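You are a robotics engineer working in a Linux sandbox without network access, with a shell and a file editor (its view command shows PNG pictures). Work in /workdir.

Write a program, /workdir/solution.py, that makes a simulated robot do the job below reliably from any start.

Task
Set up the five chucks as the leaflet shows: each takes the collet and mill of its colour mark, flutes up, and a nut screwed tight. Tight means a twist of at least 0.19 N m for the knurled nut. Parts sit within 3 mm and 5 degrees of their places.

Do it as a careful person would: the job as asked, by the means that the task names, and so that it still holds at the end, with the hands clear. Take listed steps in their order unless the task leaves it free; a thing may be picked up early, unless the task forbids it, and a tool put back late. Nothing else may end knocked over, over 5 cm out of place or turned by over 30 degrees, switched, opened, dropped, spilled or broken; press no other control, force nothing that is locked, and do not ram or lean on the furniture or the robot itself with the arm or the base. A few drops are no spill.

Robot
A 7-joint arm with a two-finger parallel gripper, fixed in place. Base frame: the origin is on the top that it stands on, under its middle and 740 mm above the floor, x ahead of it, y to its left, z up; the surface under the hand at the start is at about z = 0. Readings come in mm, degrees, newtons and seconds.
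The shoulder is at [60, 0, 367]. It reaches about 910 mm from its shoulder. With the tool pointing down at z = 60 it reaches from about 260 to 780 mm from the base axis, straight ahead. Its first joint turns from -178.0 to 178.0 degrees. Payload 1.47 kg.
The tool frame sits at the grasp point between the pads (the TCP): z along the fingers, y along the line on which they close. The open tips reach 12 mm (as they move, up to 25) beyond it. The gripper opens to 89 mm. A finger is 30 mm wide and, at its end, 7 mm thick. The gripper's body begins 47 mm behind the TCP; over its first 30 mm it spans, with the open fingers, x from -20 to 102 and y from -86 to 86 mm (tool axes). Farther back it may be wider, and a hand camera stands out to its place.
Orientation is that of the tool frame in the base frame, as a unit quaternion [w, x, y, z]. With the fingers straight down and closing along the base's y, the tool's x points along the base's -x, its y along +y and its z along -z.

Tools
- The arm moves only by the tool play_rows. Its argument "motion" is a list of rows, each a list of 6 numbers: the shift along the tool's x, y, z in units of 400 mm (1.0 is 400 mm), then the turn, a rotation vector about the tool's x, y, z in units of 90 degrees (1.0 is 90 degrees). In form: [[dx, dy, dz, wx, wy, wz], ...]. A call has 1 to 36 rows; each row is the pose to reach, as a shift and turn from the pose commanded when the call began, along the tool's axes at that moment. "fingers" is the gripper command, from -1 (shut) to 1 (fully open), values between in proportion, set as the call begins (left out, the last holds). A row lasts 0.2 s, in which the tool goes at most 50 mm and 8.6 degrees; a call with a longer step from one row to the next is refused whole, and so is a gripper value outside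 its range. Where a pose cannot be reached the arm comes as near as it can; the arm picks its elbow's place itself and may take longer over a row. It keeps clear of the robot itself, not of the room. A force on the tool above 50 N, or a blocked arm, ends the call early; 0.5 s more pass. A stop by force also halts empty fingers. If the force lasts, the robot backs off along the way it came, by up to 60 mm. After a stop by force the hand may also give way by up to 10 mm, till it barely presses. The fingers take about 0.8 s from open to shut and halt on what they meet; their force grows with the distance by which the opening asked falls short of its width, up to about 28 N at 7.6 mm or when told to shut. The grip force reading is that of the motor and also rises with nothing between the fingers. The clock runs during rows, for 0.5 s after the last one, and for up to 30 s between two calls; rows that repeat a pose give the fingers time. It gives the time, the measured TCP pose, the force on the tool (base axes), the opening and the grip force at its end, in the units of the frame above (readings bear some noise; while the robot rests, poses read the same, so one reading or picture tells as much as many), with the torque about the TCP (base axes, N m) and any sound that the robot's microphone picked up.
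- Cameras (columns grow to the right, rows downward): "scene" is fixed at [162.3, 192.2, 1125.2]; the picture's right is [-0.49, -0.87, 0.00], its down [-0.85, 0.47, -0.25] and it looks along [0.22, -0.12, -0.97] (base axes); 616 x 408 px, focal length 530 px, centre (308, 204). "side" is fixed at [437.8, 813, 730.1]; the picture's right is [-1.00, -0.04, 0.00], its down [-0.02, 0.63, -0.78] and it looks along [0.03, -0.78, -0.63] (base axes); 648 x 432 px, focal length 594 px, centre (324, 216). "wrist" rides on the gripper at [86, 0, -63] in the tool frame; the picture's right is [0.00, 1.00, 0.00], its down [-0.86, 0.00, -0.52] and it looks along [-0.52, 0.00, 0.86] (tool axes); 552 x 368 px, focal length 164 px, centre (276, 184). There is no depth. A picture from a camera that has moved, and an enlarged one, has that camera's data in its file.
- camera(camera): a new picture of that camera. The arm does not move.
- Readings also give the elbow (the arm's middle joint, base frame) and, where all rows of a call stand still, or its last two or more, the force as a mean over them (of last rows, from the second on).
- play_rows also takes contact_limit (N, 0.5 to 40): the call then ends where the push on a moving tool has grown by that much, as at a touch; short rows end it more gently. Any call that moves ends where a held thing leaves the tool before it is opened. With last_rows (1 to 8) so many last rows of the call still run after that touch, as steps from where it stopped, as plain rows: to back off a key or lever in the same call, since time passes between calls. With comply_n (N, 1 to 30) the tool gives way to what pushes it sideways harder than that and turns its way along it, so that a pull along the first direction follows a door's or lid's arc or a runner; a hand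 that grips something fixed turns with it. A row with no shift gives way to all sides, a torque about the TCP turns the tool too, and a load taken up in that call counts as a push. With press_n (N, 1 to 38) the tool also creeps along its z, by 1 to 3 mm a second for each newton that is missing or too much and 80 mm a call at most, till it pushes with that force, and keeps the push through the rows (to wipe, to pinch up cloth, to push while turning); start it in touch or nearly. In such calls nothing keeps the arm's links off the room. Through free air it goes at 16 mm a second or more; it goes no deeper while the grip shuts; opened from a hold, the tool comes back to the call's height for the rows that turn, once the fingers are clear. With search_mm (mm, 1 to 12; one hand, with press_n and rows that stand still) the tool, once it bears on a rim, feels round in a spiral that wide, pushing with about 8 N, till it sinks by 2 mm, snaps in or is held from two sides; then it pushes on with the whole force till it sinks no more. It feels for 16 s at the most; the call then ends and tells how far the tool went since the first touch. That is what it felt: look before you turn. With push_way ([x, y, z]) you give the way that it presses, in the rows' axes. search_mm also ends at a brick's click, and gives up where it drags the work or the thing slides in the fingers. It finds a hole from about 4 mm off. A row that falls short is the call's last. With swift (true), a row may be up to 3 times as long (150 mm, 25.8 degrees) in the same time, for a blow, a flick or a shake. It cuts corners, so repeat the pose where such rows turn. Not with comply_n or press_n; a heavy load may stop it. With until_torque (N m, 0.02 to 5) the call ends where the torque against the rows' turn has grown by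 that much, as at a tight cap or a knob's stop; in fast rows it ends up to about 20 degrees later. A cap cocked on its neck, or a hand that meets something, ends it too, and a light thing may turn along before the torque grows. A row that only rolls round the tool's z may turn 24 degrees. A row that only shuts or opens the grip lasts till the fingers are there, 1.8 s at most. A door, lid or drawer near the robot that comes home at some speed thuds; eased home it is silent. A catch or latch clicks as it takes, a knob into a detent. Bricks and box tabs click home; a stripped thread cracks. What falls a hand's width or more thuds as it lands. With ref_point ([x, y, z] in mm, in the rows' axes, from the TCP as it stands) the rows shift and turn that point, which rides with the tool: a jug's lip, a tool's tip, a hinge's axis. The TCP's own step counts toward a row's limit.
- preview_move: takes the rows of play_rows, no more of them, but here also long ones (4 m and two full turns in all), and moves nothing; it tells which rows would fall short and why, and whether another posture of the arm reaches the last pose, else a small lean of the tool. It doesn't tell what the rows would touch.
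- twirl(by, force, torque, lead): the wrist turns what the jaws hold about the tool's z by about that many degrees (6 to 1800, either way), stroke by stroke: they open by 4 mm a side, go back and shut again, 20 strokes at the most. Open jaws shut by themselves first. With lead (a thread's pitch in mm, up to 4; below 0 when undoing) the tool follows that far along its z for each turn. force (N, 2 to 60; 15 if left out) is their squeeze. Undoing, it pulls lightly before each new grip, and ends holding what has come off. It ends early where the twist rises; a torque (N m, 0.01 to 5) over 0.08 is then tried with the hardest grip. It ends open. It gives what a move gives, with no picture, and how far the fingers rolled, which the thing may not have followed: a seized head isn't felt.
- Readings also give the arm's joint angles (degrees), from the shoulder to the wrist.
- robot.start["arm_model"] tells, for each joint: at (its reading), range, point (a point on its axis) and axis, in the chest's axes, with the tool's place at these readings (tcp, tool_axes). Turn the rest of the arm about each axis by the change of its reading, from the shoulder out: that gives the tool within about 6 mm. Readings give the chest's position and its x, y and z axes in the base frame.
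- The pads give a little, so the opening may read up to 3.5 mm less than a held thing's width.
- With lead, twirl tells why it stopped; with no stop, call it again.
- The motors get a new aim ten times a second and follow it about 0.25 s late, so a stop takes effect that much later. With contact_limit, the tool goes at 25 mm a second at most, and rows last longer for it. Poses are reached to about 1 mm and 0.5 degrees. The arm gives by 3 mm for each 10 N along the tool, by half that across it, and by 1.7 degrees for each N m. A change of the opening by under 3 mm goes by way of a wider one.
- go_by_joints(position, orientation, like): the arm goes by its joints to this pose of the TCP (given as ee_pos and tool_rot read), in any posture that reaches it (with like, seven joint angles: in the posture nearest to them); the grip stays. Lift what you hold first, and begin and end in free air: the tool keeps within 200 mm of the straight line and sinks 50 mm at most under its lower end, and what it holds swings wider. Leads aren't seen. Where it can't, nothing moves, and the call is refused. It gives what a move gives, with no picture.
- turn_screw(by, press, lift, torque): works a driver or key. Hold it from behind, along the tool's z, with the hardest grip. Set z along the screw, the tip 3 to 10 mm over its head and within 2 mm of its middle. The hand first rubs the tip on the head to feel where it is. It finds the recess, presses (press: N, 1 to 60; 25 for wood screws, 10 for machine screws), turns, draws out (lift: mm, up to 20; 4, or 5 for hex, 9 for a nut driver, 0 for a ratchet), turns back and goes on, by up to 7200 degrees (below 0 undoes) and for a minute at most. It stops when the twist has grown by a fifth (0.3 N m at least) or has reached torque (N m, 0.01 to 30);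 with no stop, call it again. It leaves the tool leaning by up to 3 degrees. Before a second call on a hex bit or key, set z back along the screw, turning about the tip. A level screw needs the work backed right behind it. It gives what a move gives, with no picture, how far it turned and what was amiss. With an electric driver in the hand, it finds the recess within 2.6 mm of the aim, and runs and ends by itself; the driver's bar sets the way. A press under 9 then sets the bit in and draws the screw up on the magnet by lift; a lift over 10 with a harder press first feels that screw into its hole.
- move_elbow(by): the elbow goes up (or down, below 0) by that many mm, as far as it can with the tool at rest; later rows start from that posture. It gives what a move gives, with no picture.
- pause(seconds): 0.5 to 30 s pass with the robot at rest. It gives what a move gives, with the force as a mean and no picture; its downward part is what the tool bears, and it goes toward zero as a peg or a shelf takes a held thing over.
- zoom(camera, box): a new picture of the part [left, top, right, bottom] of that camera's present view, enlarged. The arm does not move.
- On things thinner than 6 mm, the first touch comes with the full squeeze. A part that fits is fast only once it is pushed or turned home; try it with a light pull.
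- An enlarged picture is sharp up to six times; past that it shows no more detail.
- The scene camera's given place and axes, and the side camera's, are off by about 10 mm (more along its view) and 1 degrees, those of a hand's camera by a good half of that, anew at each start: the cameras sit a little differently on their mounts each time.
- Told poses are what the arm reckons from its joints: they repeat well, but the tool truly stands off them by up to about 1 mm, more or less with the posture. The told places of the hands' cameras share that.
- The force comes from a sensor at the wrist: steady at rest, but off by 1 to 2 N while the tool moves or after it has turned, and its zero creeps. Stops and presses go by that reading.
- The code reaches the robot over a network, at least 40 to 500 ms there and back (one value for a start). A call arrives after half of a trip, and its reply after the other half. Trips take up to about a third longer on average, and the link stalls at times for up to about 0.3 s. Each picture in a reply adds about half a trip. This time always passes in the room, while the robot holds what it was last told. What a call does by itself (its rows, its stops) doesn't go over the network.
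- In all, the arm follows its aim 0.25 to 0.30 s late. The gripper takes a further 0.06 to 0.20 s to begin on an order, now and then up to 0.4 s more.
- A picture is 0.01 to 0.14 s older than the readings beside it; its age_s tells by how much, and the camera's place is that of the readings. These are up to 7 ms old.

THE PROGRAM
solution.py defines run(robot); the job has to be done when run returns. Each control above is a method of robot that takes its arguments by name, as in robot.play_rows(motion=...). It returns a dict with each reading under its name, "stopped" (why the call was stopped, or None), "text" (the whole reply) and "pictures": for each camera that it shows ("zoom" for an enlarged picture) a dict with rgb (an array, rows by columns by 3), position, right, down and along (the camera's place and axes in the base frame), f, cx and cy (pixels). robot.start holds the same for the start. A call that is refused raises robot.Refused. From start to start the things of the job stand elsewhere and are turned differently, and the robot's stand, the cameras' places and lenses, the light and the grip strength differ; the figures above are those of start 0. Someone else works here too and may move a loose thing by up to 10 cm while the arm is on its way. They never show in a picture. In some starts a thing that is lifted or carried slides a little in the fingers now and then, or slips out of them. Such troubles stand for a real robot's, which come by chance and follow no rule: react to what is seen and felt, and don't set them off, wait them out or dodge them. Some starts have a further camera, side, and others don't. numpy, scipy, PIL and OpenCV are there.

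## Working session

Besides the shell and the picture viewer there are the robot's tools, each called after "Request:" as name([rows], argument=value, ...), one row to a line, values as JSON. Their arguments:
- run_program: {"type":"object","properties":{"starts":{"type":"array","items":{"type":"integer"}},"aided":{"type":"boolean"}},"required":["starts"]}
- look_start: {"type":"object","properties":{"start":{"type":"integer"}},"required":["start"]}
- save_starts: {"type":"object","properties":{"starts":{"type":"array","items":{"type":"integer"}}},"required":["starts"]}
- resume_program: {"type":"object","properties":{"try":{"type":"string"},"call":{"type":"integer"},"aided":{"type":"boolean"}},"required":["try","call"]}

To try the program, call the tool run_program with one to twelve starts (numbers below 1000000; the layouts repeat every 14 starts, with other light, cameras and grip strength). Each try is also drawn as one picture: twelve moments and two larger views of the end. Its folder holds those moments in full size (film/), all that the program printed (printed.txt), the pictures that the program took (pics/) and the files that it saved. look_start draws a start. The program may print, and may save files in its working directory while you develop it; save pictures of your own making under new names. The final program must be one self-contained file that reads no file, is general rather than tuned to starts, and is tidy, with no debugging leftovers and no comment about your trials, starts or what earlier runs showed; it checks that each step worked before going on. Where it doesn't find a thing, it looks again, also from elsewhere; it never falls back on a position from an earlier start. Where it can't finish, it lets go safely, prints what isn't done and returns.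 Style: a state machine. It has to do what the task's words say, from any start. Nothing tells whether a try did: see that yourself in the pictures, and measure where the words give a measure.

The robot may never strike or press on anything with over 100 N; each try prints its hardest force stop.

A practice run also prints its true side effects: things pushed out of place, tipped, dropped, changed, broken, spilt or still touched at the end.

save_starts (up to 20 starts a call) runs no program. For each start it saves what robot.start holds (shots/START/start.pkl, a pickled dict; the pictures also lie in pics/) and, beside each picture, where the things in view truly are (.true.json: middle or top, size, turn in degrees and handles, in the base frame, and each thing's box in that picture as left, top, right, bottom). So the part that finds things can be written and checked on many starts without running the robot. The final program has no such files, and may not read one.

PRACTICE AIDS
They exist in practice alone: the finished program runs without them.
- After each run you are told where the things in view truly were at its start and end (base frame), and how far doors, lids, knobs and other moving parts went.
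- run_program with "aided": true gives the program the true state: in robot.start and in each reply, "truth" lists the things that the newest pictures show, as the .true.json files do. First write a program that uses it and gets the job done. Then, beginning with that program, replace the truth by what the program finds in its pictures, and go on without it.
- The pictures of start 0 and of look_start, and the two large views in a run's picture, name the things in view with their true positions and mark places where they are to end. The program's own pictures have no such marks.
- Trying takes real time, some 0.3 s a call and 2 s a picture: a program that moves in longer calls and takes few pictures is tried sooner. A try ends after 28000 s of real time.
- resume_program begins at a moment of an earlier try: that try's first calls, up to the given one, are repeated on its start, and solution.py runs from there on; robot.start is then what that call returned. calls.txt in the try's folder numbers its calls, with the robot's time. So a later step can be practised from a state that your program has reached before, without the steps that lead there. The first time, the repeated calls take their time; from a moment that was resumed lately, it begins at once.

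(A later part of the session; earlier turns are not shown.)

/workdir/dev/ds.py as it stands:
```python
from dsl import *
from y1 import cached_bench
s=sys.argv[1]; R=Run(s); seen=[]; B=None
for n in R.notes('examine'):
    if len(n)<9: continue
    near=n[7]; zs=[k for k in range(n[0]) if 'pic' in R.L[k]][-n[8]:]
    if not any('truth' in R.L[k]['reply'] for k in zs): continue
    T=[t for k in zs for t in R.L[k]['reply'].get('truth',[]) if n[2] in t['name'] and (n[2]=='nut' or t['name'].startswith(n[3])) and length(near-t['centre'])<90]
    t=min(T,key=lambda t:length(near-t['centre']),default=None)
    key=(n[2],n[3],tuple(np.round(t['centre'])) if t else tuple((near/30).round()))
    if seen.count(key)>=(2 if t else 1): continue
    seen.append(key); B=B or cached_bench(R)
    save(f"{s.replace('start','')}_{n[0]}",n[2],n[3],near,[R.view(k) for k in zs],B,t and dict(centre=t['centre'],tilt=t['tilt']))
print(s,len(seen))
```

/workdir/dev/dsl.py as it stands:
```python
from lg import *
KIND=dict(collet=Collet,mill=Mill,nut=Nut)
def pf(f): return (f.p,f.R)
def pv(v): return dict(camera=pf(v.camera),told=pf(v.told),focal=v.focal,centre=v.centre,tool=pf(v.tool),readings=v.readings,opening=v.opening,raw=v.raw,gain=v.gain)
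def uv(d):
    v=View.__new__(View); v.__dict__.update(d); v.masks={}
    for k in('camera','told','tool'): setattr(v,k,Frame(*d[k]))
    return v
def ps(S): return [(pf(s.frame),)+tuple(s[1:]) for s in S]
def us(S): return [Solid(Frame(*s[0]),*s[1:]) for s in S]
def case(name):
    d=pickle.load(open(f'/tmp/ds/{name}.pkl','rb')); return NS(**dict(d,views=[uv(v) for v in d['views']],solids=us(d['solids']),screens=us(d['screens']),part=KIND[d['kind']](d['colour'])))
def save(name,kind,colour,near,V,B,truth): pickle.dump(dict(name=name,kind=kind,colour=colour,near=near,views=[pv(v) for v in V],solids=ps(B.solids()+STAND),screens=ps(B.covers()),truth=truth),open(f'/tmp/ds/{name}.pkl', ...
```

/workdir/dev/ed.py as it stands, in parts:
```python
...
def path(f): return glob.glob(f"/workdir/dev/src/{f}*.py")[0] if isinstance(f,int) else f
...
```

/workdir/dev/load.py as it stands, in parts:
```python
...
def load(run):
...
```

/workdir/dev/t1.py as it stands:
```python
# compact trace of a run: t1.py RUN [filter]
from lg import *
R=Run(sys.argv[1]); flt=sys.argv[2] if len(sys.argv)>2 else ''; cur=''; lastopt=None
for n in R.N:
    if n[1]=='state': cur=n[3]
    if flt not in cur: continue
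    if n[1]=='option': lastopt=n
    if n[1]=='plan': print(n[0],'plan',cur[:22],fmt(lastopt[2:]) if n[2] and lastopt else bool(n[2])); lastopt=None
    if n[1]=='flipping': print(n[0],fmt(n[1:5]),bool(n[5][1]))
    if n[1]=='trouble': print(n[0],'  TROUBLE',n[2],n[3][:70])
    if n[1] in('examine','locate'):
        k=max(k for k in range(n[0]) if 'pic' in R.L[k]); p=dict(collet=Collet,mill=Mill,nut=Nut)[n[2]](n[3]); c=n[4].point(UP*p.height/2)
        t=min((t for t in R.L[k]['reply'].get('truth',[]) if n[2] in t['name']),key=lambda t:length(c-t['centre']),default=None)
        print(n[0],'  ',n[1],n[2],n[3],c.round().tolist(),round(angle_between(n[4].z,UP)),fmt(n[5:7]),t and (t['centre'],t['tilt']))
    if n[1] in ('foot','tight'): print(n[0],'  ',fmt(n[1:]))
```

Request:
resume_program(try="033_start305", call=85, aided=true)

```text
start 305: the program ran to its end; ended at 488 s after 135 calls; force stops 0; side effects: none; picture: runs/034_start305/film.png
truly, at the start (base frame, mm): chuck setting block middle [337.0, 21.0, 46.0], turned -132.0 degrees; red-topped collet middle [529.0, 61.0, 20.0], turned 149.0 degrees; red-banded mill middle [589.0, 302.0, 47.0], turned -135.0 degrees; yellow-topped collet middle [789.0, 255.0, 20.0], turned -156.0 degrees; yellow-banded mill middle [747.0, 144.0, 41.0], turned -135.0 degrees; green-topped collet middle [414.0, -59.0, 20.0], turned 52.0 degrees; green-banded mill middle [668.0, 223.0, 51.0], turned -135.0 degrees; blue-topped collet middle [324.0, 196.0, 20.0], turned 75.0 degrees; blue-banded mill middle [629.0, 262.0, 43.0], turned -135.0 degrees; white-topped collet middle [415.0, 285.0, 20.0], turned -153.0 degrees; white-banded mill middle [708.0, 183.0, 48.0], turned -135.0 degrees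; knurled nut middle [138.0, -152.0, 19.0], turned -135.0 degrees; knurled nut middle [353.0, -381.0, 11.0], turned 17.0 degrees; knurled nut middle [361.0, -140.0, 11.0], turned 75.0 degrees; knurled nut middle [205.0, -451.0, 11.0], turned -1.0 degrees; knurled nut middle [219.0, -302.0, 19.0], turned 167.0 degrees
truly, at the end (base frame, mm): chuck setting block middle [337.0, 21.0, 46.0], turned -132.0 degrees; red-topped collet middle [529.0, 61.0, 20.0], turned 149.0 degrees; red-banded mill middle [589.0, 302.0, 47.0], turned -135.0 degrees; yellow-topped collet middle [789.0, 255.0, 20.0], turned -156.0 degrees; yellow-banded mill middle [747.0, 144.0, 41.0], turned -135.0 degrees; green-topped collet middle [414.0, -59.0, 20.0], turned 52.0 degrees; green-banded mill middle [668.0, 223.0, 51.0], turned -135.0 degrees; blue-topped collet middle [324.0, 196.0, 20.0], turned 75.0 degrees; blue-banded mill middle [629.0, 262.0, 43.0], turned -135.0 degrees; white-topped collet middle [401.0, 218.0, 20.0], turned 124.0 degrees; white-banded mill middle [708.0, 183.0, 48.0], turned -135.0 degrees; knurled nut middle [138.0, -152.0, 19.0], turned -135.0 degrees; knurled nut middle [353.0, -381.0, 11.0], turned 17.0 degrees; knurled nut middle [361.0, -140.0, 11.0], turned 75.0 degrees; knurled nut middle [205.0, -451.0, 11.0], turned -1.0 degrees; knurled nut middle [219.0, -302.0, 19.0], turned 167.0 degrees
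not done: the collet of the white chuck
not done: the mill of the red chuck
not done: the mill of the yellow chuck
not done: the mill of the green chuck
not done: the mill of the blue chuck
not done: the mill of the white chuck
not done: the nut of the red chuck
not done: the nut of the yellow chuck
not done: the nut of the green chuck
not done: the nut of the blue chuck
not done: the nut of the white chuck
calls 136 wall 644 cpu 167 MB 249
```

```bash
cd /workdir/runs; python - <<'E'
import glob,pickle,collections,numpy as np
C=collections.Counter(); big=[]
for f in sorted(glob.glob('0[1-3]*/log.pkl')):
    L=pickle.load(open(f,'rb'))['log']
    for k,e in enumerate(L):
        r=e['reply']; s=r.get('stopped')
        if s: C[s[:40]]+=1
        if s and 'force' in s: print(f,k,e['name'],e['stack'][-4:],s[:100])
        if 'force' in r and np.linalg.norm(r['force'])>25: big.append((round(float(np.linalg.norm(r['force']))),f[:12],k,e['stack'][-4:-1],r['force']))
print(C.most_common(12))
for b in sorted(big,reverse=True)[:30]: print(b)
E
```

```text
010_start2/log.pkl 154 play_rows ['run', 'insert', 'line', 'call'] stopped in row 1: the force on the tool changed by as much as was asked; the commanded pose now lies
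010_start2/log.pkl 175 play_rows ['run', 'insert', 'line', 'call'] stopped in row 2: the force on the tool changed by as much as was asked; the commanded pose now lies
010_start2/log.pkl 194 play_rows ['run', 'insert', 'line', 'call'] stopped in row 2: the force on the tool changed by as much as was asked; the commanded pose now lies
010_start2/log.pkl 215 play_rows ['run', 'insert', 'line', 'call'] stopped in row 2: the force on the tool changed by as much as was asked; the commanded pose now lies
010_start2/log.pkl 236 play_rows ['run', 'insert', 'line', 'call'] stopped in row 1: the force on the tool changed by as much as was asked; the commanded pose now lies
010_start2/log.pkl 257 play_rows ['run', 'park', 'line', 'call'] stopped in row 2: the force on the tool changed by as much as was asked; the commanded pose now lies
010_start2/log.pkl 278 play_rows ['run', 'insert', 'line', 'call'] stopped in row 3: the force on the tool changed by as much as was asked; the commanded pose now lies
010_start2/log.pkl 326 play_rows ['run', 'insert', 'line', 'call'] stopped in row 3: the force on the tool changed by as much as was asked; the commanded pose now lies
010_start2/log.pkl 375 play_rows ['run', 'insert', 'line', 'call'] stopped in row 3: the force on the tool changed by as much as was asked; the commanded pose now lies
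010_start2/log.pkl 426 play_rows ['run', 'insert', 'line', 'call'] stopped in row 3: the force on the tool changed by as much as was asked; the commanded pose now lies
010_start2/log.pkl 473 play_rows ['run', 'insert', 'line', 'call'] stopped in row 3: the force on the tool changed by as much as was asked; the commanded pose now lies
010_start3/log.pkl 153 play_rows ['run', 'insert', 'line', 'call'] stopped in row 2: the force on the tool changed by as much as was asked; the commanded pose now lies
010_start3/log.pkl 172 play_rows ['run', 'insert', 'line', 'call'] stopped in row 1: the force on the tool changed by as much as was asked; the commanded pose now lies
010_start3/log.pkl 174 play_rows ['run', 'insert', 'line', 'call'] stopped in row 1: the force on the tool changed by as much as was asked; the commanded pose now lies
010_start3/log.pkl 193 play_rows ['run', 'insert', 'line', 'call'] stopped in row 2: the force on the tool changed by as much as was asked; the commanded pose now lies
010_start3/log.pkl 212 play_rows ['run', 'insert', 'line', 'call'] stopped in row 2: the force on the tool changed by as much as was asked; the commanded pose now lies
010_start3/log.pkl 231 play_rows ['run', 'insert', 'line', 'call'] stopped in row 2: the force on the tool changed by as much as was asked; the commanded pose now lies
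010_start3/log.pkl 253 play_rows ['run', 'insert', 'line', 'call'] stopped in row 3: the force on the tool changed by as much as was asked; the commanded pose now lies
010_start3/log.pkl 301 play_rows ['run', 'insert', 'line', 'call'] stopped in row 3: the force on the tool changed by as much as was asked; the commanded pose now lies
010_start3/log.pkl 349 play_rows ['run', 'insert', 'line', 'call'] stopped in row 3: the force on the tool changed by as much as was asked; the commanded pose now lies
010_start4/log.pkl 141 play_rows ['run', 'insert', 'line', 'call'] stopped in row 1: the force on the tool changed by as much as was asked; the commanded pose now lies
010_start4/log.pkl 162 play_rows ['run', 'insert', 'line', 'call'] stopped in row 1: the force on the tool changed by as much as was asked; the commanded pose now lies
010_start4/log.pkl 184 play_rows ['run', 'insert', 'line', 'call'] stopped in row 2: the force on the tool changed by as much as was asked; the commanded pose now lies
010_start4/log.pkl 204 play_rows ['run', 'insert', 'line', 'call'] stopped in row 2: the force on the tool changed by as much as was asked; the commanded pose now lies
010_start4/log.pkl 223 play_rows ['run', 'park', 'line', 'call'] stopped in row 2: the force on the tool changed by as much as was asked; the commanded pose now lies
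010_start4/log.pkl 244 play_rows ['run', 'insert', 'line', 'call'] stopped in row 3: the force on the tool changed by as much as was asked; the commanded pose now lies
010_start4/log.pkl 294 play_rows ['run', 'insert', 'line', 'call'] stopped in row 3: the force on the tool changed by as much as was asked; the commanded pose now lies
010_start4/log.pkl 335 play_rows ['run', 'park', 'line', 'call'] stopped in row 2: the force on the tool changed by as much as was asked; the commanded pose now lies
010_start4/log.pkl 355 play_rows ['run', 'insert', 'line', 'call'] stopped in row 3: the force on the tool changed by as much as was asked; the commanded pose now lies
010_start4/log.pkl 402 play_rows ['run', 'park', 'line', 'call'] stopped in row 2: the force on the tool changed by as much as was asked; the commanded pose now lies
010_start4/log.pkl 420 play_rows ['run', 'insert', 'line', 'call'] stopped in row 3: the force on the tool changed by as much as was asked; the commanded pose now lies
010_start7/log.pkl 157 play_rows ['run', 'insert', 'line', 'call'] stopped in row 1: the force on the tool changed by as much as was asked; the commanded pose now lies
010_start7/log.pkl 159 play_rows ['run', 'insert', 'line', 'call'] stopped in row 1: the force on the tool changed by as much as was asked; the commanded pose now lies
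010_start7/log.pkl 179 play_rows ['run', 'insert', 'line', 'call'] stopped in row 1: the force on the tool changed by as much as was asked; the commanded pose now lies
010_start7/log.pkl 200 play_rows ['run', 'insert', 'line', 'call'] stopped in row 1: the force on the tool changed by as much as was asked; the commanded pose now lies
010_start7/log.pkl 222 play_rows ['run', 'insert', 'line', 'call'] stopped in row 2: the force on the tool changed by as much as was asked; the commanded pose now lies
010_start7/log.pkl 243 play_rows ['run', 'insert', 'line', 'call'] stopped in row 1: the force on the tool changed by as much as was asked; the commanded pose now lies
010_start7/log.pkl 266 play_rows ['run', 'insert', 'line', 'call'] stopped in row 3: the force on the tool changed by as much as was asked; the commanded pose now lies
010_start7/log.pkl 311 play_rows ['run', 'park', 'line', 'call'] stopped in row 2: the force on the tool changed by as much as was asked; the commanded pose now lies
010_start7/log.pkl 331 play_rows ['run', 'insert', 'line', 'call'] stopped in row 3: the force on the tool changed by as much as was asked; the commanded pose now lies
010_start7/log.pkl 386 play_rows ['run', 'insert', 'line', 'call'] stopped in row 3: the force on the tool changed by as much as was asked; the commanded pose now lies
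010_start7/log.pkl 437 play_rows ['run', 'insert', 'line', 'call'] stopped in row 3: the force on the tool changed by as much as was asked; the commanded pose now lies
010_start7/log.pkl 479 play_rows ['run', 'park', 'line', 'call'] stopped in row 2: the force on the tool changed by as much as was asked; the commanded pose now lies
010_start7/log.pkl 498 play_rows ['run', 'insert', 'line', 'call'] stopped in row 3: the force on the tool changed by as much as was asked; the commanded pose now lies
010_start8/log.pkl 203 play_rows ['run', 'insert', 'line', 'call'] stopped in row 2: the force on the tool changed by as much as was asked; the commanded pose now lies
010_start8/log.pkl 224 play_rows ['run', 'insert', 'line', 'call'] stopped in row 1: the force on the tool changed by as much as was asked; the commanded pose now lies
010_start8/log.pkl 226 play_rows ['run', 'insert', 'line', 'call'] stopped in row 1: the force on the tool changed by as much as was asked; the commanded pose now lies
010_start8/log.pkl 233 play_rows ['run', 'insert', 'line', 'call'] stopped in row 1: the force on the tool changed by as much as was asked; the commanded pose now lies
010_start8/log.pkl 235 play_rows ['run', 'insert', 'line', 'call'] stopped in row 1: the force on the tool changed by as much as was asked; the commanded pose now lies
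010_start8/log.pkl 270 play_rows ['run', 'insert', 'line', 'call'] stopped in row 1: the force on the tool changed by as much as was asked; the commanded pose now lies
010_start8/log.pkl 272 play_rows ['run', 'insert', 'line', 'call'] stopped in row 1: the force on the tool changed by as much as was asked; the commanded pose now lies
010_start8/log.pkl 319 play_rows ['run', 'insert', 'line', 'call'] stopped in row 2: the force on the tool changed by as much as was asked; the commanded pose now lies
010_start8/log.pkl 339 play_rows ['run', 'insert', 'line', 'call'] stopped in row 2: the force on the tool changed by as much as was asked; the commanded pose now lies
010_start8/log.pkl 361 play_rows ['run', 'insert', 'line', 'call'] stopped in row 3: the force on the tool changed by as much as was asked; the commanded pose now lies
010_start8/log.pkl 409 play_rows ['run', 'insert', 'line', 'call'] stopped in row 3: the force on the tool passed its limit at 50 N (the readings are from after the st
010_start8/log.pkl 453 play_rows ['run', 'park', 'line', 'call'] stopped in row 2: the force on the tool changed by as much as was asked; the commanded pose now lies
010_start8/log.pkl 472 play_rows ['run', 'insert', 'line', 'call'] stopped in row 3: the force on the tool changed by as much as was asked; the commanded pose now lies
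010_start8/log.pkl 534 play_rows ['run', 'park', 'line', 'call'] stopped in row 2: the force on the tool changed by as much as was asked; the commanded pose now lies
010_start8/log.pkl 553 play_rows ['run', 'insert', 'line', 'call'] stopped in row 3: the force on the tool changed by as much as was asked; the commanded pose now lies
010_start8/log.pkl 596 play_rows ['run', 'park', 'line', 'call'] stopped in row 2: the force on the tool changed by as much as was asked; the commanded pose now lies
010_start8/log.pkl 615 play_rows ['run', 'insert', 'line', 'call'] stopped in row 3: the force on the tool changed by as much as was asked; the commanded pose now lies
011_start101/log.pkl 229 play_rows ['insert', 'lower', 'line', 'call'] stopped in row 7: the force on the tool changed by as much as was asked; the commanded pose now lies
011_start101/log.pkl 247 play_rows ['insert', 'lower', 'line', 'call'] stopped in row 7: the force on the tool changed by as much as was asked; the commanded pose now lies
011_start101/log.pkl 265 play_rows ['insert', 'lower', 'line', 'call'] stopped in row 7: the force on the tool changed by as much as was asked; the commanded pose now lies
011_start101/log.pkl 283 play_rows ['insert', 'lower', 'line', 'call'] stopped in row 7: the force on the tool changed by as much as was asked; the commanded pose now lies
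011_start101/log.pkl 301 play_rows ['insert', 'lower', 'line', 'call'] stopped in row 7: the force on the tool changed by as much as was asked; the commanded pose now lies
011_start101/log.pkl 321 play_rows ['insert', 'lower', 'line', 'call'] stopped in row 7: the force on the tool changed by as much as was asked; the commanded pose now lies
011_start101/log.pkl 367 play_rows ['insert', 'lower', 'line', 'call'] stopped in row 7: the force on the tool changed by as much as was asked; the commanded pose now lies
011_start101/log.pkl 415 play_rows ['insert', 'lower', 'line', 'call'] stopped in row 7: the force on the tool changed by as much as was asked; the commanded pose now lies
011_start101/log.pkl 465 play_rows ['insert', 'lower', 'line', 'call'] stopped in row 7: the force on the tool changed by as much as was asked; the commanded pose now lies
011_start101/log.pkl 573 play_rows ['insert', 'lower', 'line', 'call'] stopped in row 6: the force on the tool changed by as much as was asked; the commanded pose now lies
011_start102/log.pkl 184 play_rows ['insert', 'lower', 'line', 'call'] stopped in row 7: the force on the tool changed by as much as was asked; the commanded pose now lies
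011_start102/log.pkl 202 play_rows ['insert', 'lower', 'line', 'call'] stopped in row 7: the force on the tool changed by as much as was asked; the commanded pose now lies
011_start102/log.pkl 220 play_rows ['insert', 'lower', 'line', 'call'] stopped in row 7: the force on the tool changed by as much as was asked; the commanded pose now lies
011_start102/log.pkl 238 play_rows ['insert', 'lower', 'line', 'call'] stopped in row 7: the force on the tool changed by as much as was asked; the commanded pose now lies
011_start102/log.pkl 257 play_rows ['insert', 'lower', 'line', 'call'] stopped in row 7: the force on the tool changed by as much as was asked; the commanded pose now lies
011_start102/log.pkl 277 play_rows ['insert', 'lower', 'line', 'call'] stopped in row 7: the force on the tool changed by as much as was asked; the commanded pose now lies
011_start102/log.pkl 343 play_rows ['insert', 'lower', 'line', 'call'] stopped in row 7: the force on the tool changed by as much as was asked; the commanded pose now lies
011_start102/log.pkl 388 play_rows ['park', 'lower', 'line', 'call'] stopped in row 7: the force on the tool changed by as much as was asked; the commanded pose now lies
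011_start102/log.pkl 406 play_rows ['insert', 'lower', 'line', 'call'] stopped in row 7: the force on the tool changed by as much as was asked; the commanded pose now lies
011_start102/log.pkl 451 play_rows ['park', 'lower', 'line', 'call'] stopped in row 7: the force on the tool changed by as much as was asked; the commanded pose now lies
011_start102/log.pkl 470 play_rows ['insert', 'lower', 'line', 'call'] stopped in row 7: the force on the tool changed by as much as was asked; the commanded pose now lies
011_start102/log.pkl 574 play_rows ['park', 'lower', 'line', 'call'] stopped in row 7: the force on the tool changed by as much as was asked; the commanded pose now lies
011_start102/log.pkl 593 play_rows ['insert', 'lower', 'line', 'call'] stopped in row 7: the force on the tool changed by as much as was asked; the commanded pose now lies
011_start106/log.pkl 231 play_rows ['insert', 'lower', 'line', 'call'] stopped in row 7: the force on the tool changed by as much as was asked; the commanded pose now lies
011_start106/log.pkl 269 play_rows ['insert', 'lower', 'line', 'call'] stopped in row 2: the force on the tool changed by as much as was asked; the commanded pose now lies
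011_start106/log.pkl 291 play_rows ['insert', 'lower', 'line', 'call'] stopped in row 2: the force on the tool changed by as much as was asked; the commanded pose now lies
011_start106/log.pkl 313 play_rows ['insert', 'lower', 'line', 'call'] stopped in row 2: the force on the tool changed by as much as was asked; the commanded pose now lies
011_start106/log.pkl 315 play_rows ['insert', 'lower', 'line', 'call'] stopped in row 2: the force on the tool changed by as much as was asked; the commanded pose now lies
< truncated lines 91-871 >
...n row 7: the force on the tool changed by as much as was asked; the commanded pose now lies
027_start188/log.pkl 194 play_rows ['park', 'lower', 'line', 'call'] stopped in row 5: the force on the tool changed by as much as was asked; the commanded pose now lies
027_start188/log.pkl 310 play_rows ['insert', 'lower', 'line', 'call'] stopped in row 5: the force on the tool changed by as much as was asked; the commanded pose now lies
027_start188/log.pkl 329 play_rows ['insert', 'lower', 'line', 'call'] stopped in row 7: the force on the tool changed by as much as was asked; the commanded pose now lies
027_start188/log.pkl 348 play_rows ['insert', 'lower', 'line', 'call'] stopped in row 7: the force on the tool changed by as much as was asked; the commanded pose now lies
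027_start188/log.pkl 368 play_rows ['insert', 'lower', 'line', 'call'] stopped in row 7: the force on the tool changed by as much as was asked; the commanded pose now lies
027_start188/log.pkl 396 play_rows ['run', 'nudge', 'line', 'call'] stopped in row 8: the force on the tool changed by as much as was asked; the commanded pose now lies
027_start188/log.pkl 401 play_rows ['run', 'nudge', 'line', 'call'] stopped in row 8: the force on the tool changed by as much as was asked; the commanded pose now lies
027_start188/log.pkl 406 play_rows ['run', 'nudge', 'line', 'call'] stopped in row 8: the force on the tool changed by as much as was asked; the commanded pose now lies
027_start188/log.pkl 430 play_rows ['park', 'lower', 'line', 'call'] stopped in row 2: the force on the tool changed by as much as was asked; the commanded pose now lies
027_start188/log.pkl 487 play_rows ['insert', 'lower', 'line', 'call'] stopped in row 6: the force on the tool changed by as much as was asked; the commanded pose now lies
027_start188/log.pkl 586 play_rows ['insert', 'lower', 'line', 'call'] stopped in row 6: the force on the tool changed by as much as was asked; the commanded pose now lies
027_start188/log.pkl 667 play_rows ['insert', 'lower', 'line', 'call'] stopped in row 6: the force on the tool changed by as much as was asked; the commanded pose now lies
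027_start188/log.pkl 714 play_rows ['insert', 'lower', 'line', 'call'] stopped in row 7: the force on the tool changed by as much as was asked; the commanded pose now lies
027_start188/log.pkl 776 play_rows ['park', 'lower', 'line', 'call'] stopped in row 3: the force on the tool changed by as much as was asked; the commanded pose now lies
027_start188/log.pkl 795 play_rows ['insert', 'lower', 'line', 'call'] stopped in row 5: the force on the tool changed by as much as was asked; the commanded pose now lies
027_start189/log.pkl 524 play_rows ['insert', 'lower', 'line', 'call'] stopped in row 7: the force on the tool changed by as much as was asked; the commanded pose now lies
027_start189/log.pkl 589 play_rows ['insert', 'lower', 'line', 'call'] stopped in row 3: the force on the tool changed by as much as was asked; the commanded pose now lies
027_start189/log.pkl 591 play_rows ['insert', 'lower', 'line', 'call'] stopped in row 2: the force on the tool changed by as much as was asked; the commanded pose now lies
027_start189/log.pkl 611 play_rows ['insert', 'lower', 'line', 'call'] stopped in row 7: the force on the tool changed by as much as was asked; the commanded pose now lies
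027_start189/log.pkl 634 play_rows ['insert', 'lower', 'line', 'call'] stopped in row 7: the force on the tool changed by as much as was asked; the commanded pose now lies
027_start189/log.pkl 685 play_rows ['park', 'lower', 'line', 'call'] stopped in row 5: the force on the tool changed by as much as was asked; the commanded pose now lies
027_start189/log.pkl 704 play_rows ['insert', 'lower', 'line', 'call'] stopped in row 7: the force on the tool changed by as much as was asked; the commanded pose now lies
027_start189/log.pkl 753 play_rows ['insert', 'lower', 'line', 'call'] stopped in row 7: the force on the tool changed by as much as was asked; the commanded pose now lies
027_start189/log.pkl 800 play_rows ['insert', 'lower', 'line', 'call'] stopped in row 6: the force on the tool changed by as much as was asked; the commanded pose now lies
027_start190/log.pkl 1309 play_rows ['insert', 'lower', 'line', 'call'] stopped in row 7: the force on the tool changed by as much as was asked; the commanded pose now lies
027_start190/log.pkl 1351 play_rows ['insert', 'lower', 'line', 'call'] stopped in row 7: the force on the tool changed by as much as was asked; the commanded pose now lies
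027_start190/log.pkl 1369 play_rows ['insert', 'lower', 'line', 'call'] stopped in row 6: the force on the tool changed by as much as was asked; the commanded pose now lies
027_start190/log.pkl 1387 play_rows ['insert', 'lower', 'line', 'call'] stopped in row 7: the force on the tool changed by as much as was asked; the commanded pose now lies
027_start190/log.pkl 1407 play_rows ['insert', 'lower', 'line', 'call'] stopped in row 7: the force on the tool changed by as much as was asked; the commanded pose now lies
027_start190/log.pkl 1486 play_rows ['insert', 'lower', 'line', 'call'] stopped in row 6: the force on the tool changed by as much as was asked; the commanded pose now lies
027_start190/log.pkl 1534 play_rows ['park', 'lower', 'line', 'call'] stopped in row 5: the force on the tool changed by as much as was asked; the commanded pose now lies
027_start190/log.pkl 1553 play_rows ['insert', 'lower', 'line', 'call'] stopped in row 6: the force on the tool changed by as much as was asked; the commanded pose now lies
027_start190/log.pkl 1632 play_rows ['insert', 'lower', 'line', 'call'] stopped in row 6: the force on the tool changed by as much as was asked; the commanded pose now lies
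027_start193/log.pkl 191 play_rows ['park', 'lower', 'line', 'call'] stopped in row 7: the force on the tool changed by as much as was asked; the commanded pose now lies
027_start193/log.pkl 231 play_rows ['insert', 'lower', 'line', 'call'] stopped in row 7: the force on the tool changed by as much as was asked; the commanded pose now lies
027_start193/log.pkl 250 play_rows ['insert', 'lower', 'line', 'call'] stopped in row 7: the force on the tool changed by as much as was asked; the commanded pose now lies
027_start193/log.pkl 270 play_rows ['insert', 'lower', 'line', 'call'] stopped in row 7: the force on the tool changed by as much as was asked; the commanded pose now lies
027_start193/log.pkl 318 play_rows ['insert', 'lower', 'line', 'call'] stopped in row 6: the force on the tool changed by as much as was asked; the commanded pose now lies
027_start193/log.pkl 367 play_rows ['insert', 'lower', 'line', 'call'] stopped in row 6: the force on the tool changed by as much as was asked; the commanded pose now lies
027_start193/log.pkl 388 play_rows ['insert', 'lower', 'line', 'call'] stopped in row 7: the force on the tool changed by as much as was asked; the commanded pose now lies
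027_start193/log.pkl 439 play_rows ['insert', 'lower', 'line', 'call'] stopped in row 6: the force on the tool changed by as much as was asked; the commanded pose now lies
027_start193/log.pkl 487 play_rows ['insert', 'lower', 'line', 'call'] stopped in row 6: the force on the tool changed by as much as was asked; the commanded pose now lies
027_start193/log.pkl 532 play_rows ['insert', 'lower', 'line', 'call'] stopped in row 6: the force on the tool changed by as much as was asked; the commanded pose now lies
027_start193/log.pkl 607 play_rows ['insert', 'lower', 'line', 'call'] stopped in row 6: the force on the tool changed by as much as was asked; the commanded pose now lies
027_start194/log.pkl 272 play_rows ['insert', 'lower', 'line', 'call'] stopped in row 7: the force on the tool changed by as much as was asked; the commanded pose now lies
027_start194/log.pkl 310 play_rows ['insert', 'lower', 'line', 'call'] stopped in row 6: the force on the tool changed by as much as was asked; the commanded pose now lies
027_start194/log.pkl 329 play_rows ['insert', 'lower', 'line', 'call'] stopped in row 7: the force on the tool changed by as much as was asked; the commanded pose now lies
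027_start194/log.pkl 389 play_rows ['insert', 'lower', 'line', 'call'] stopped in row 7: the force on the tool changed by as much as was asked; the commanded pose now lies
027_start194/log.pkl 404 play_rows ['park', 'lower', 'line', 'call'] stopped in row 2: the force on the tool changed by as much as was asked; the commanded pose now lies
027_start194/log.pkl 424 play_rows ['insert', 'lower', 'line', 'call'] stopped in row 2: the force on the tool changed by as much as was asked; the commanded pose now lies
027_start194/log.pkl 508 play_rows ['insert', 'lower', 'line', 'call'] stopped in row 3: the force on the tool changed by as much as was asked; the commanded pose now lies
027_start194/log.pkl 510 play_rows ['insert', 'lower', 'line', 'call'] stopped in row 3: the force on the tool changed by as much as was asked; the commanded pose now lies
027_start194/log.pkl 579 play_rows ['insert', 'lower', 'line', 'call'] stopped in row 6: the force on the tool changed by as much as was asked; the commanded pose now lies
027_start194/log.pkl 647 play_rows ['insert', 'lower', 'line', 'call'] stopped in row 3: the force on the tool changed by as much as was asked; the commanded pose now lies
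027_start194/log.pkl 649 play_rows ['insert', 'lower', 'line', 'call'] stopped in row 3: the force on the tool changed by as much as was asked; the commanded pose now lies
027_start194/log.pkl 703 play_rows ['insert', 'lower', 'line', 'call'] stopped in row 5: the force on the tool changed by as much as was asked; the commanded pose now lies
027_start195/log.pkl 1000 play_rows ['insert', 'lower', 'line', 'call'] stopped in row 7: the force on the tool changed by as much as was asked; the commanded pose now lies
027_start195/log.pkl 1023 play_rows ['insert', 'lower', 'line', 'call'] stopped in row 7: the force on the tool changed by as much as was asked; the commanded pose now lies
027_start195/log.pkl 1043 play_rows ['insert', 'lower', 'line', 'call'] stopped in row 7: the force on the tool changed by as much as was asked; the commanded pose now lies
027_start195/log.pkl 1335 play_rows ['park', 'lower', 'line', 'call'] stopped in row 3: the force on the tool changed by as much as was asked; the commanded pose now lies
027_start195/log.pkl 1354 play_rows ['insert', 'lower', 'line', 'call'] stopped in row 6: the force on the tool changed by as much as was asked; the commanded pose now lies
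027_start195/log.pkl 1400 play_rows ['insert', 'lower', 'line', 'call'] stopped in row 6: the force on the tool changed by as much as was asked; the commanded pose now lies
027_start195/log.pkl 1445 play_rows ['park', 'lower', 'line', 'call'] stopped in row 5: the force on the tool changed by as much as was asked; the commanded pose now lies
027_start195/log.pkl 1464 play_rows ['insert', 'lower', 'line', 'call'] stopped in row 6: the force on the tool changed by as much as was asked; the commanded pose now lies
031_start230/log.pkl 164 play_rows ['run', 'grasp', 'line', 'call'] stopped in row 1: the force on the tool changed by as much as was asked; the commanded pose now lies
031_start230/log.pkl 172 play_rows ['park', 'lower', 'line', 'call'] stopped in row 3: the force on the tool changed by as much as was asked; the commanded pose now lies
031_start230/log.pkl 207 play_rows ['run', 'shove', 'line', 'call'] stopped in row 2: the force on the tool changed by as much as was asked; the commanded pose now lies
031_start230/log.pkl 279 play_rows ['park', 'lower', 'line', 'call'] stopped in row 4: the force on the tool changed by as much as was asked; the commanded pose now lies
031_start235/log.pkl 238 play_rows ['park', 'lower', 'line', 'call'] stopped in row 2: the force on the tool changed by as much as was asked; the commanded pose now lies
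031_start235/log.pkl 259 play_rows ['insert', 'lower', 'line', 'call'] stopped in row 2: the force on the tool changed by as much as was asked; the commanded pose now lies
031_start235/log.pkl 261 play_rows ['insert', 'lower', 'line', 'call'] stopped in row 1: the force on the tool changed by as much as was asked; the commanded pose now lies
031_start235/log.pkl 268 play_rows ['insert', 'lower', 'line', 'call'] stopped in row 2: the force on the tool changed by as much as was asked; the commanded pose now lies
032_start232/log.pkl 148 play_rows ['park', 'lower', 'line', 'call'] stopped in row 6: the force on the tool changed by as much as was asked; the commanded pose now lies
032_start232/log.pkl 244 play_rows ['run', 'grasp', 'line', 'call'] stopped in row 1: the force on the tool changed by as much as was asked; the commanded pose now lies
032_start232/log.pkl 251 play_rows ['park', 'lower', 'line', 'call'] stopped in row 5: the force on the tool changed by as much as was asked; the commanded pose now lies
032_start232/log.pkl 486 play_rows ['park', 'lower', 'line', 'call'] stopped in row 5: the force on the tool changed by as much as was asked; the commanded pose now lies
032_start232/log.pkl 505 play_rows ['insert', 'lower', 'line', 'call'] stopped in row 7: the force on the tool changed by as much as was asked; the commanded pose now lies
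032_start240/log.pkl 262 play_rows ['park', 'lower', 'line', 'call'] stopped in row 4: the force on the tool changed by as much as was asked; the commanded pose now lies
032_start240/log.pkl 305 play_rows ['park', 'lower', 'line', 'call'] stopped in row 3: the force on the tool changed by as much as was asked; the commanded pose now lies
032_start240/log.pkl 325 play_rows ['insert', 'lower', 'line', 'call'] stopped in row 2: the force on the tool changed by as much as was asked; the commanded pose now lies
032_start243/log.pkl 265 play_rows ['run', 'grasp', 'line', 'call'] stopped in row 1: the force on the tool changed by as much as was asked; the commanded pose now lies
032_start243/log.pkl 272 play_rows ['park', 'lower', 'line', 'call'] stopped in row 5: the force on the tool changed by as much as was asked; the commanded pose now lies
032_start243/log.pkl 329 play_rows ['park', 'lower', 'line', 'call'] stopped in row 2: the force on the tool changed by as much as was asked; the commanded pose now lies
[('stopped in row 7: the force on the tool ', 449), ('stopped in row 3: the force on the tool ', 120), ('stopped in row 2: the force on the tool ', 117), ('stopped in row 14: the torque grew by th', 101), ('stopped in row 1: the force on the tool ', 89), ('stopped in row 15: the torque grew by th', 81), ('stopped in row 4: the force on the tool ', 73), ('stopped in row 6: the force on the tool ', 64), ('stopped in row 10: it sank and bears aga', 54), ('stopped in row 16: the torque grew by th', 38), ('stopped in row 13: the torque grew by th', 29), ('stopped in row 5: the force on the tool ', 28)]
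```

```bash
cd /workdir/runs; python - <<'E' | tail -20 | cut -c1-330
import glob,pickle,collections,numpy as np
for f in sorted(glob.glob('0[1-3]*/log.pkl')):
    L=pickle.load(open(f,'rb'))['log']
    for k,e in enumerate(L):
        r=e['reply']; s=r.get('stopped')
        if s and 'passed its limit' in s: print(f[:13],k,e['name'],e['stack'][-4:-1],s[:70],L[k-1]['reply'].get('ee_pos'),r['ee_pos'],r['force'],r['opening'])
E
cd ../dev; python ds.py 034_start305; ./py t1.py 034_305 | cut -c1-150
```

```text
010_start8/lo 409 play_rows ['run', 'insert', 'line'] stopped in row 3: the force on the tool passed its limit at 50 N (the  [243.2, -340.1, 191.8] [242.3, -340.4, 118.0] [0.1, -1.4, -3.6] 52.1
034_start305 6
63    examine collet white [399.0, 206.0, 23.0] 82 [0.25 0] ([401.0, 218.0, 20.0], 180)
71    examine collet white [709.0, -125.0, 26.0] 180 [0.18 0] ([529.0, 61.0, 20.0], 0)
76    examine collet white [-201.0, -48.0, 58.0] 81 [0.18 0] ([324.0, 196.0, 20.0], 0)
104    examine collet white [744.0, -84.0, 12.0] 82 [0.34 0] ([529.0, 61.0, 20.0], 0)
128    examine collet white [355.0, -245.0, 62.0] 153 [0.1 0] ([414.0, -59.0, 20.0], 0)
134    examine collet white [177.0, -327.0, 12.0] 77 [0.17 0] ([414.0, -59.0, 20.0], 0)
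```

```bash
cd /workdir/dev; cat dsl.py | head -40; python - <<'E'
import pickle,glob
res={}
for f in sorted(glob.glob('/tmp/dv_*_?.pkl'),key=__import__('os').path.getmtime):
    try: res.update(pickle.load(open(f,'rb')))
    except Exception as e: pass
import numpy as np
for k,r in sorted(res.items()):
    if r['kind']=='collet' and r['truth'] and r['truth']['tilt']>150: print(k,r['colour'],round(r['sure'],2),round(float(r['tilt'])),r['truth'],round(float(np.linalg.norm(r['mid']-r['truth']['centre'])),1))
print(sum(r['kind']=='collet' for r in res.values()))
E
cat dr2.py
```

```text
from lg import *
KIND=dict(collet=Collet,mill=Mill,nut=Nut)
def pf(f): return (f.p,f.R)
def pv(v): return dict(camera=pf(v.camera),told=pf(v.told),focal=v.focal,centre=v.centre,tool=pf(v.tool),readings=v.readings,opening=v.opening,raw=v.raw,gain=v.gain)
def uv(d):
    v=View.__new__(View); v.__dict__.update(d); v.masks={}
    for k in('camera','told','tool'): setattr(v,k,Frame(*d[k]))
    return v
def ps(S): return [(pf(s.frame),)+tuple(s[1:]) for s in S]
def us(S): return [Solid(Frame(*s[0]),*s[1:]) for s in S]
def case(name):
    d=pickle.load(open(f'/tmp/ds/{name}.pkl','rb')); return NS(**dict(d,views=[uv(v) for v in d['views']],solids=us(d['solids']),screens=us(d['screens']),part=KIND[d['kind']](d['colour'])))
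def save(name,kind,colour,near,V,B,truth): pickle.dump(dict(name=name,kind=kind,colour=colour,near=near,views=[pv(v) for v in V],solids=ps(B.solids()+STAND),screens=ps(B.covers()),truth=truth),open(f'/tmp/ds/{name}.pkl','wb'))
027_190_125 white 1.02 180 {'centre': [320.0, -263.0, 20.0], 'tilt': 180} 1.3
027_190_163 white 0.46 82 {'centre': [320.0, -263.0, 20.0], 'tilt': 180} 18.4
027_190_184 white 0.89 180 {'centre': [329.0, -301.0, 20.0], 'tilt': 180} 1.5
027_190_228 white 0.4 0 {'centre': [329.0, -301.0, 20.0], 'tilt': 180} 2.3
031_232_103 white 0.68 180 {'centre': [508.0, -558.0, 20.0], 'tilt': 180} 0.8
031_232_88 white 1.03 180 {'centre': [322.0, -559.0, 20.0], 'tilt': 180} 0.5
72
# dr2.py TAG [TAG2]: scores / compares results
import pickle,sys,numpy as np,collections
def get(t): return {**pickle.load(open(f'/tmp/dv_{t}_0.pkl','rb')),**pickle.load(open(f'/tmp/dv_{t}_1.pkl','rb'))}
def verdict(r):
    t=r['truth']; right=bool(t) and np.linalg.norm(r['mid']-t['centre'])<4.5 and abs(r['tilt']-t['tilt'])<14
    inreach=bool(t) and np.linalg.norm(r['near']-t['centre'])<60
    if right: return 'hit' if r['sure']>.7 else 'weak' if r['sure']>.55 else 'tooweak'
    if r['sure']>.7: return 'FALSE'
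    if r['sure']>.55: return 'weakfalse'
    return 'miss' if inreach else 'none'
A=[get(t) for t in sys.argv[1:]]; keys=[k for k in A[-1] if k in A[0]]
for t,R in zip(sys.argv[1:],A): print(t,dict(sorted(collections.Counter(verdict(R[k]) for k in keys).items())),'t',np.mean([R[k]['t'] for k in keys]).round(1))
for k in sorted(keys):
    v=[verdict(R[k]) for R in A]
    if (len(set(v))>1 if len(A)>1 else v[0] not in('hit','none')):
        r=A[-1][k]; print(k,r['kind'],r['colour'],[(a,round(R[k]['sure'],2)) for a,R in zip(v,A)],r['mid'].round().tolist(),round(r['tilt']),r['truth'] and (list(map(int,r['truth']['centre'])),r['truth']['tilt'],round(np.linalg.norm(r['near']-r['truth']['centre']))))
```

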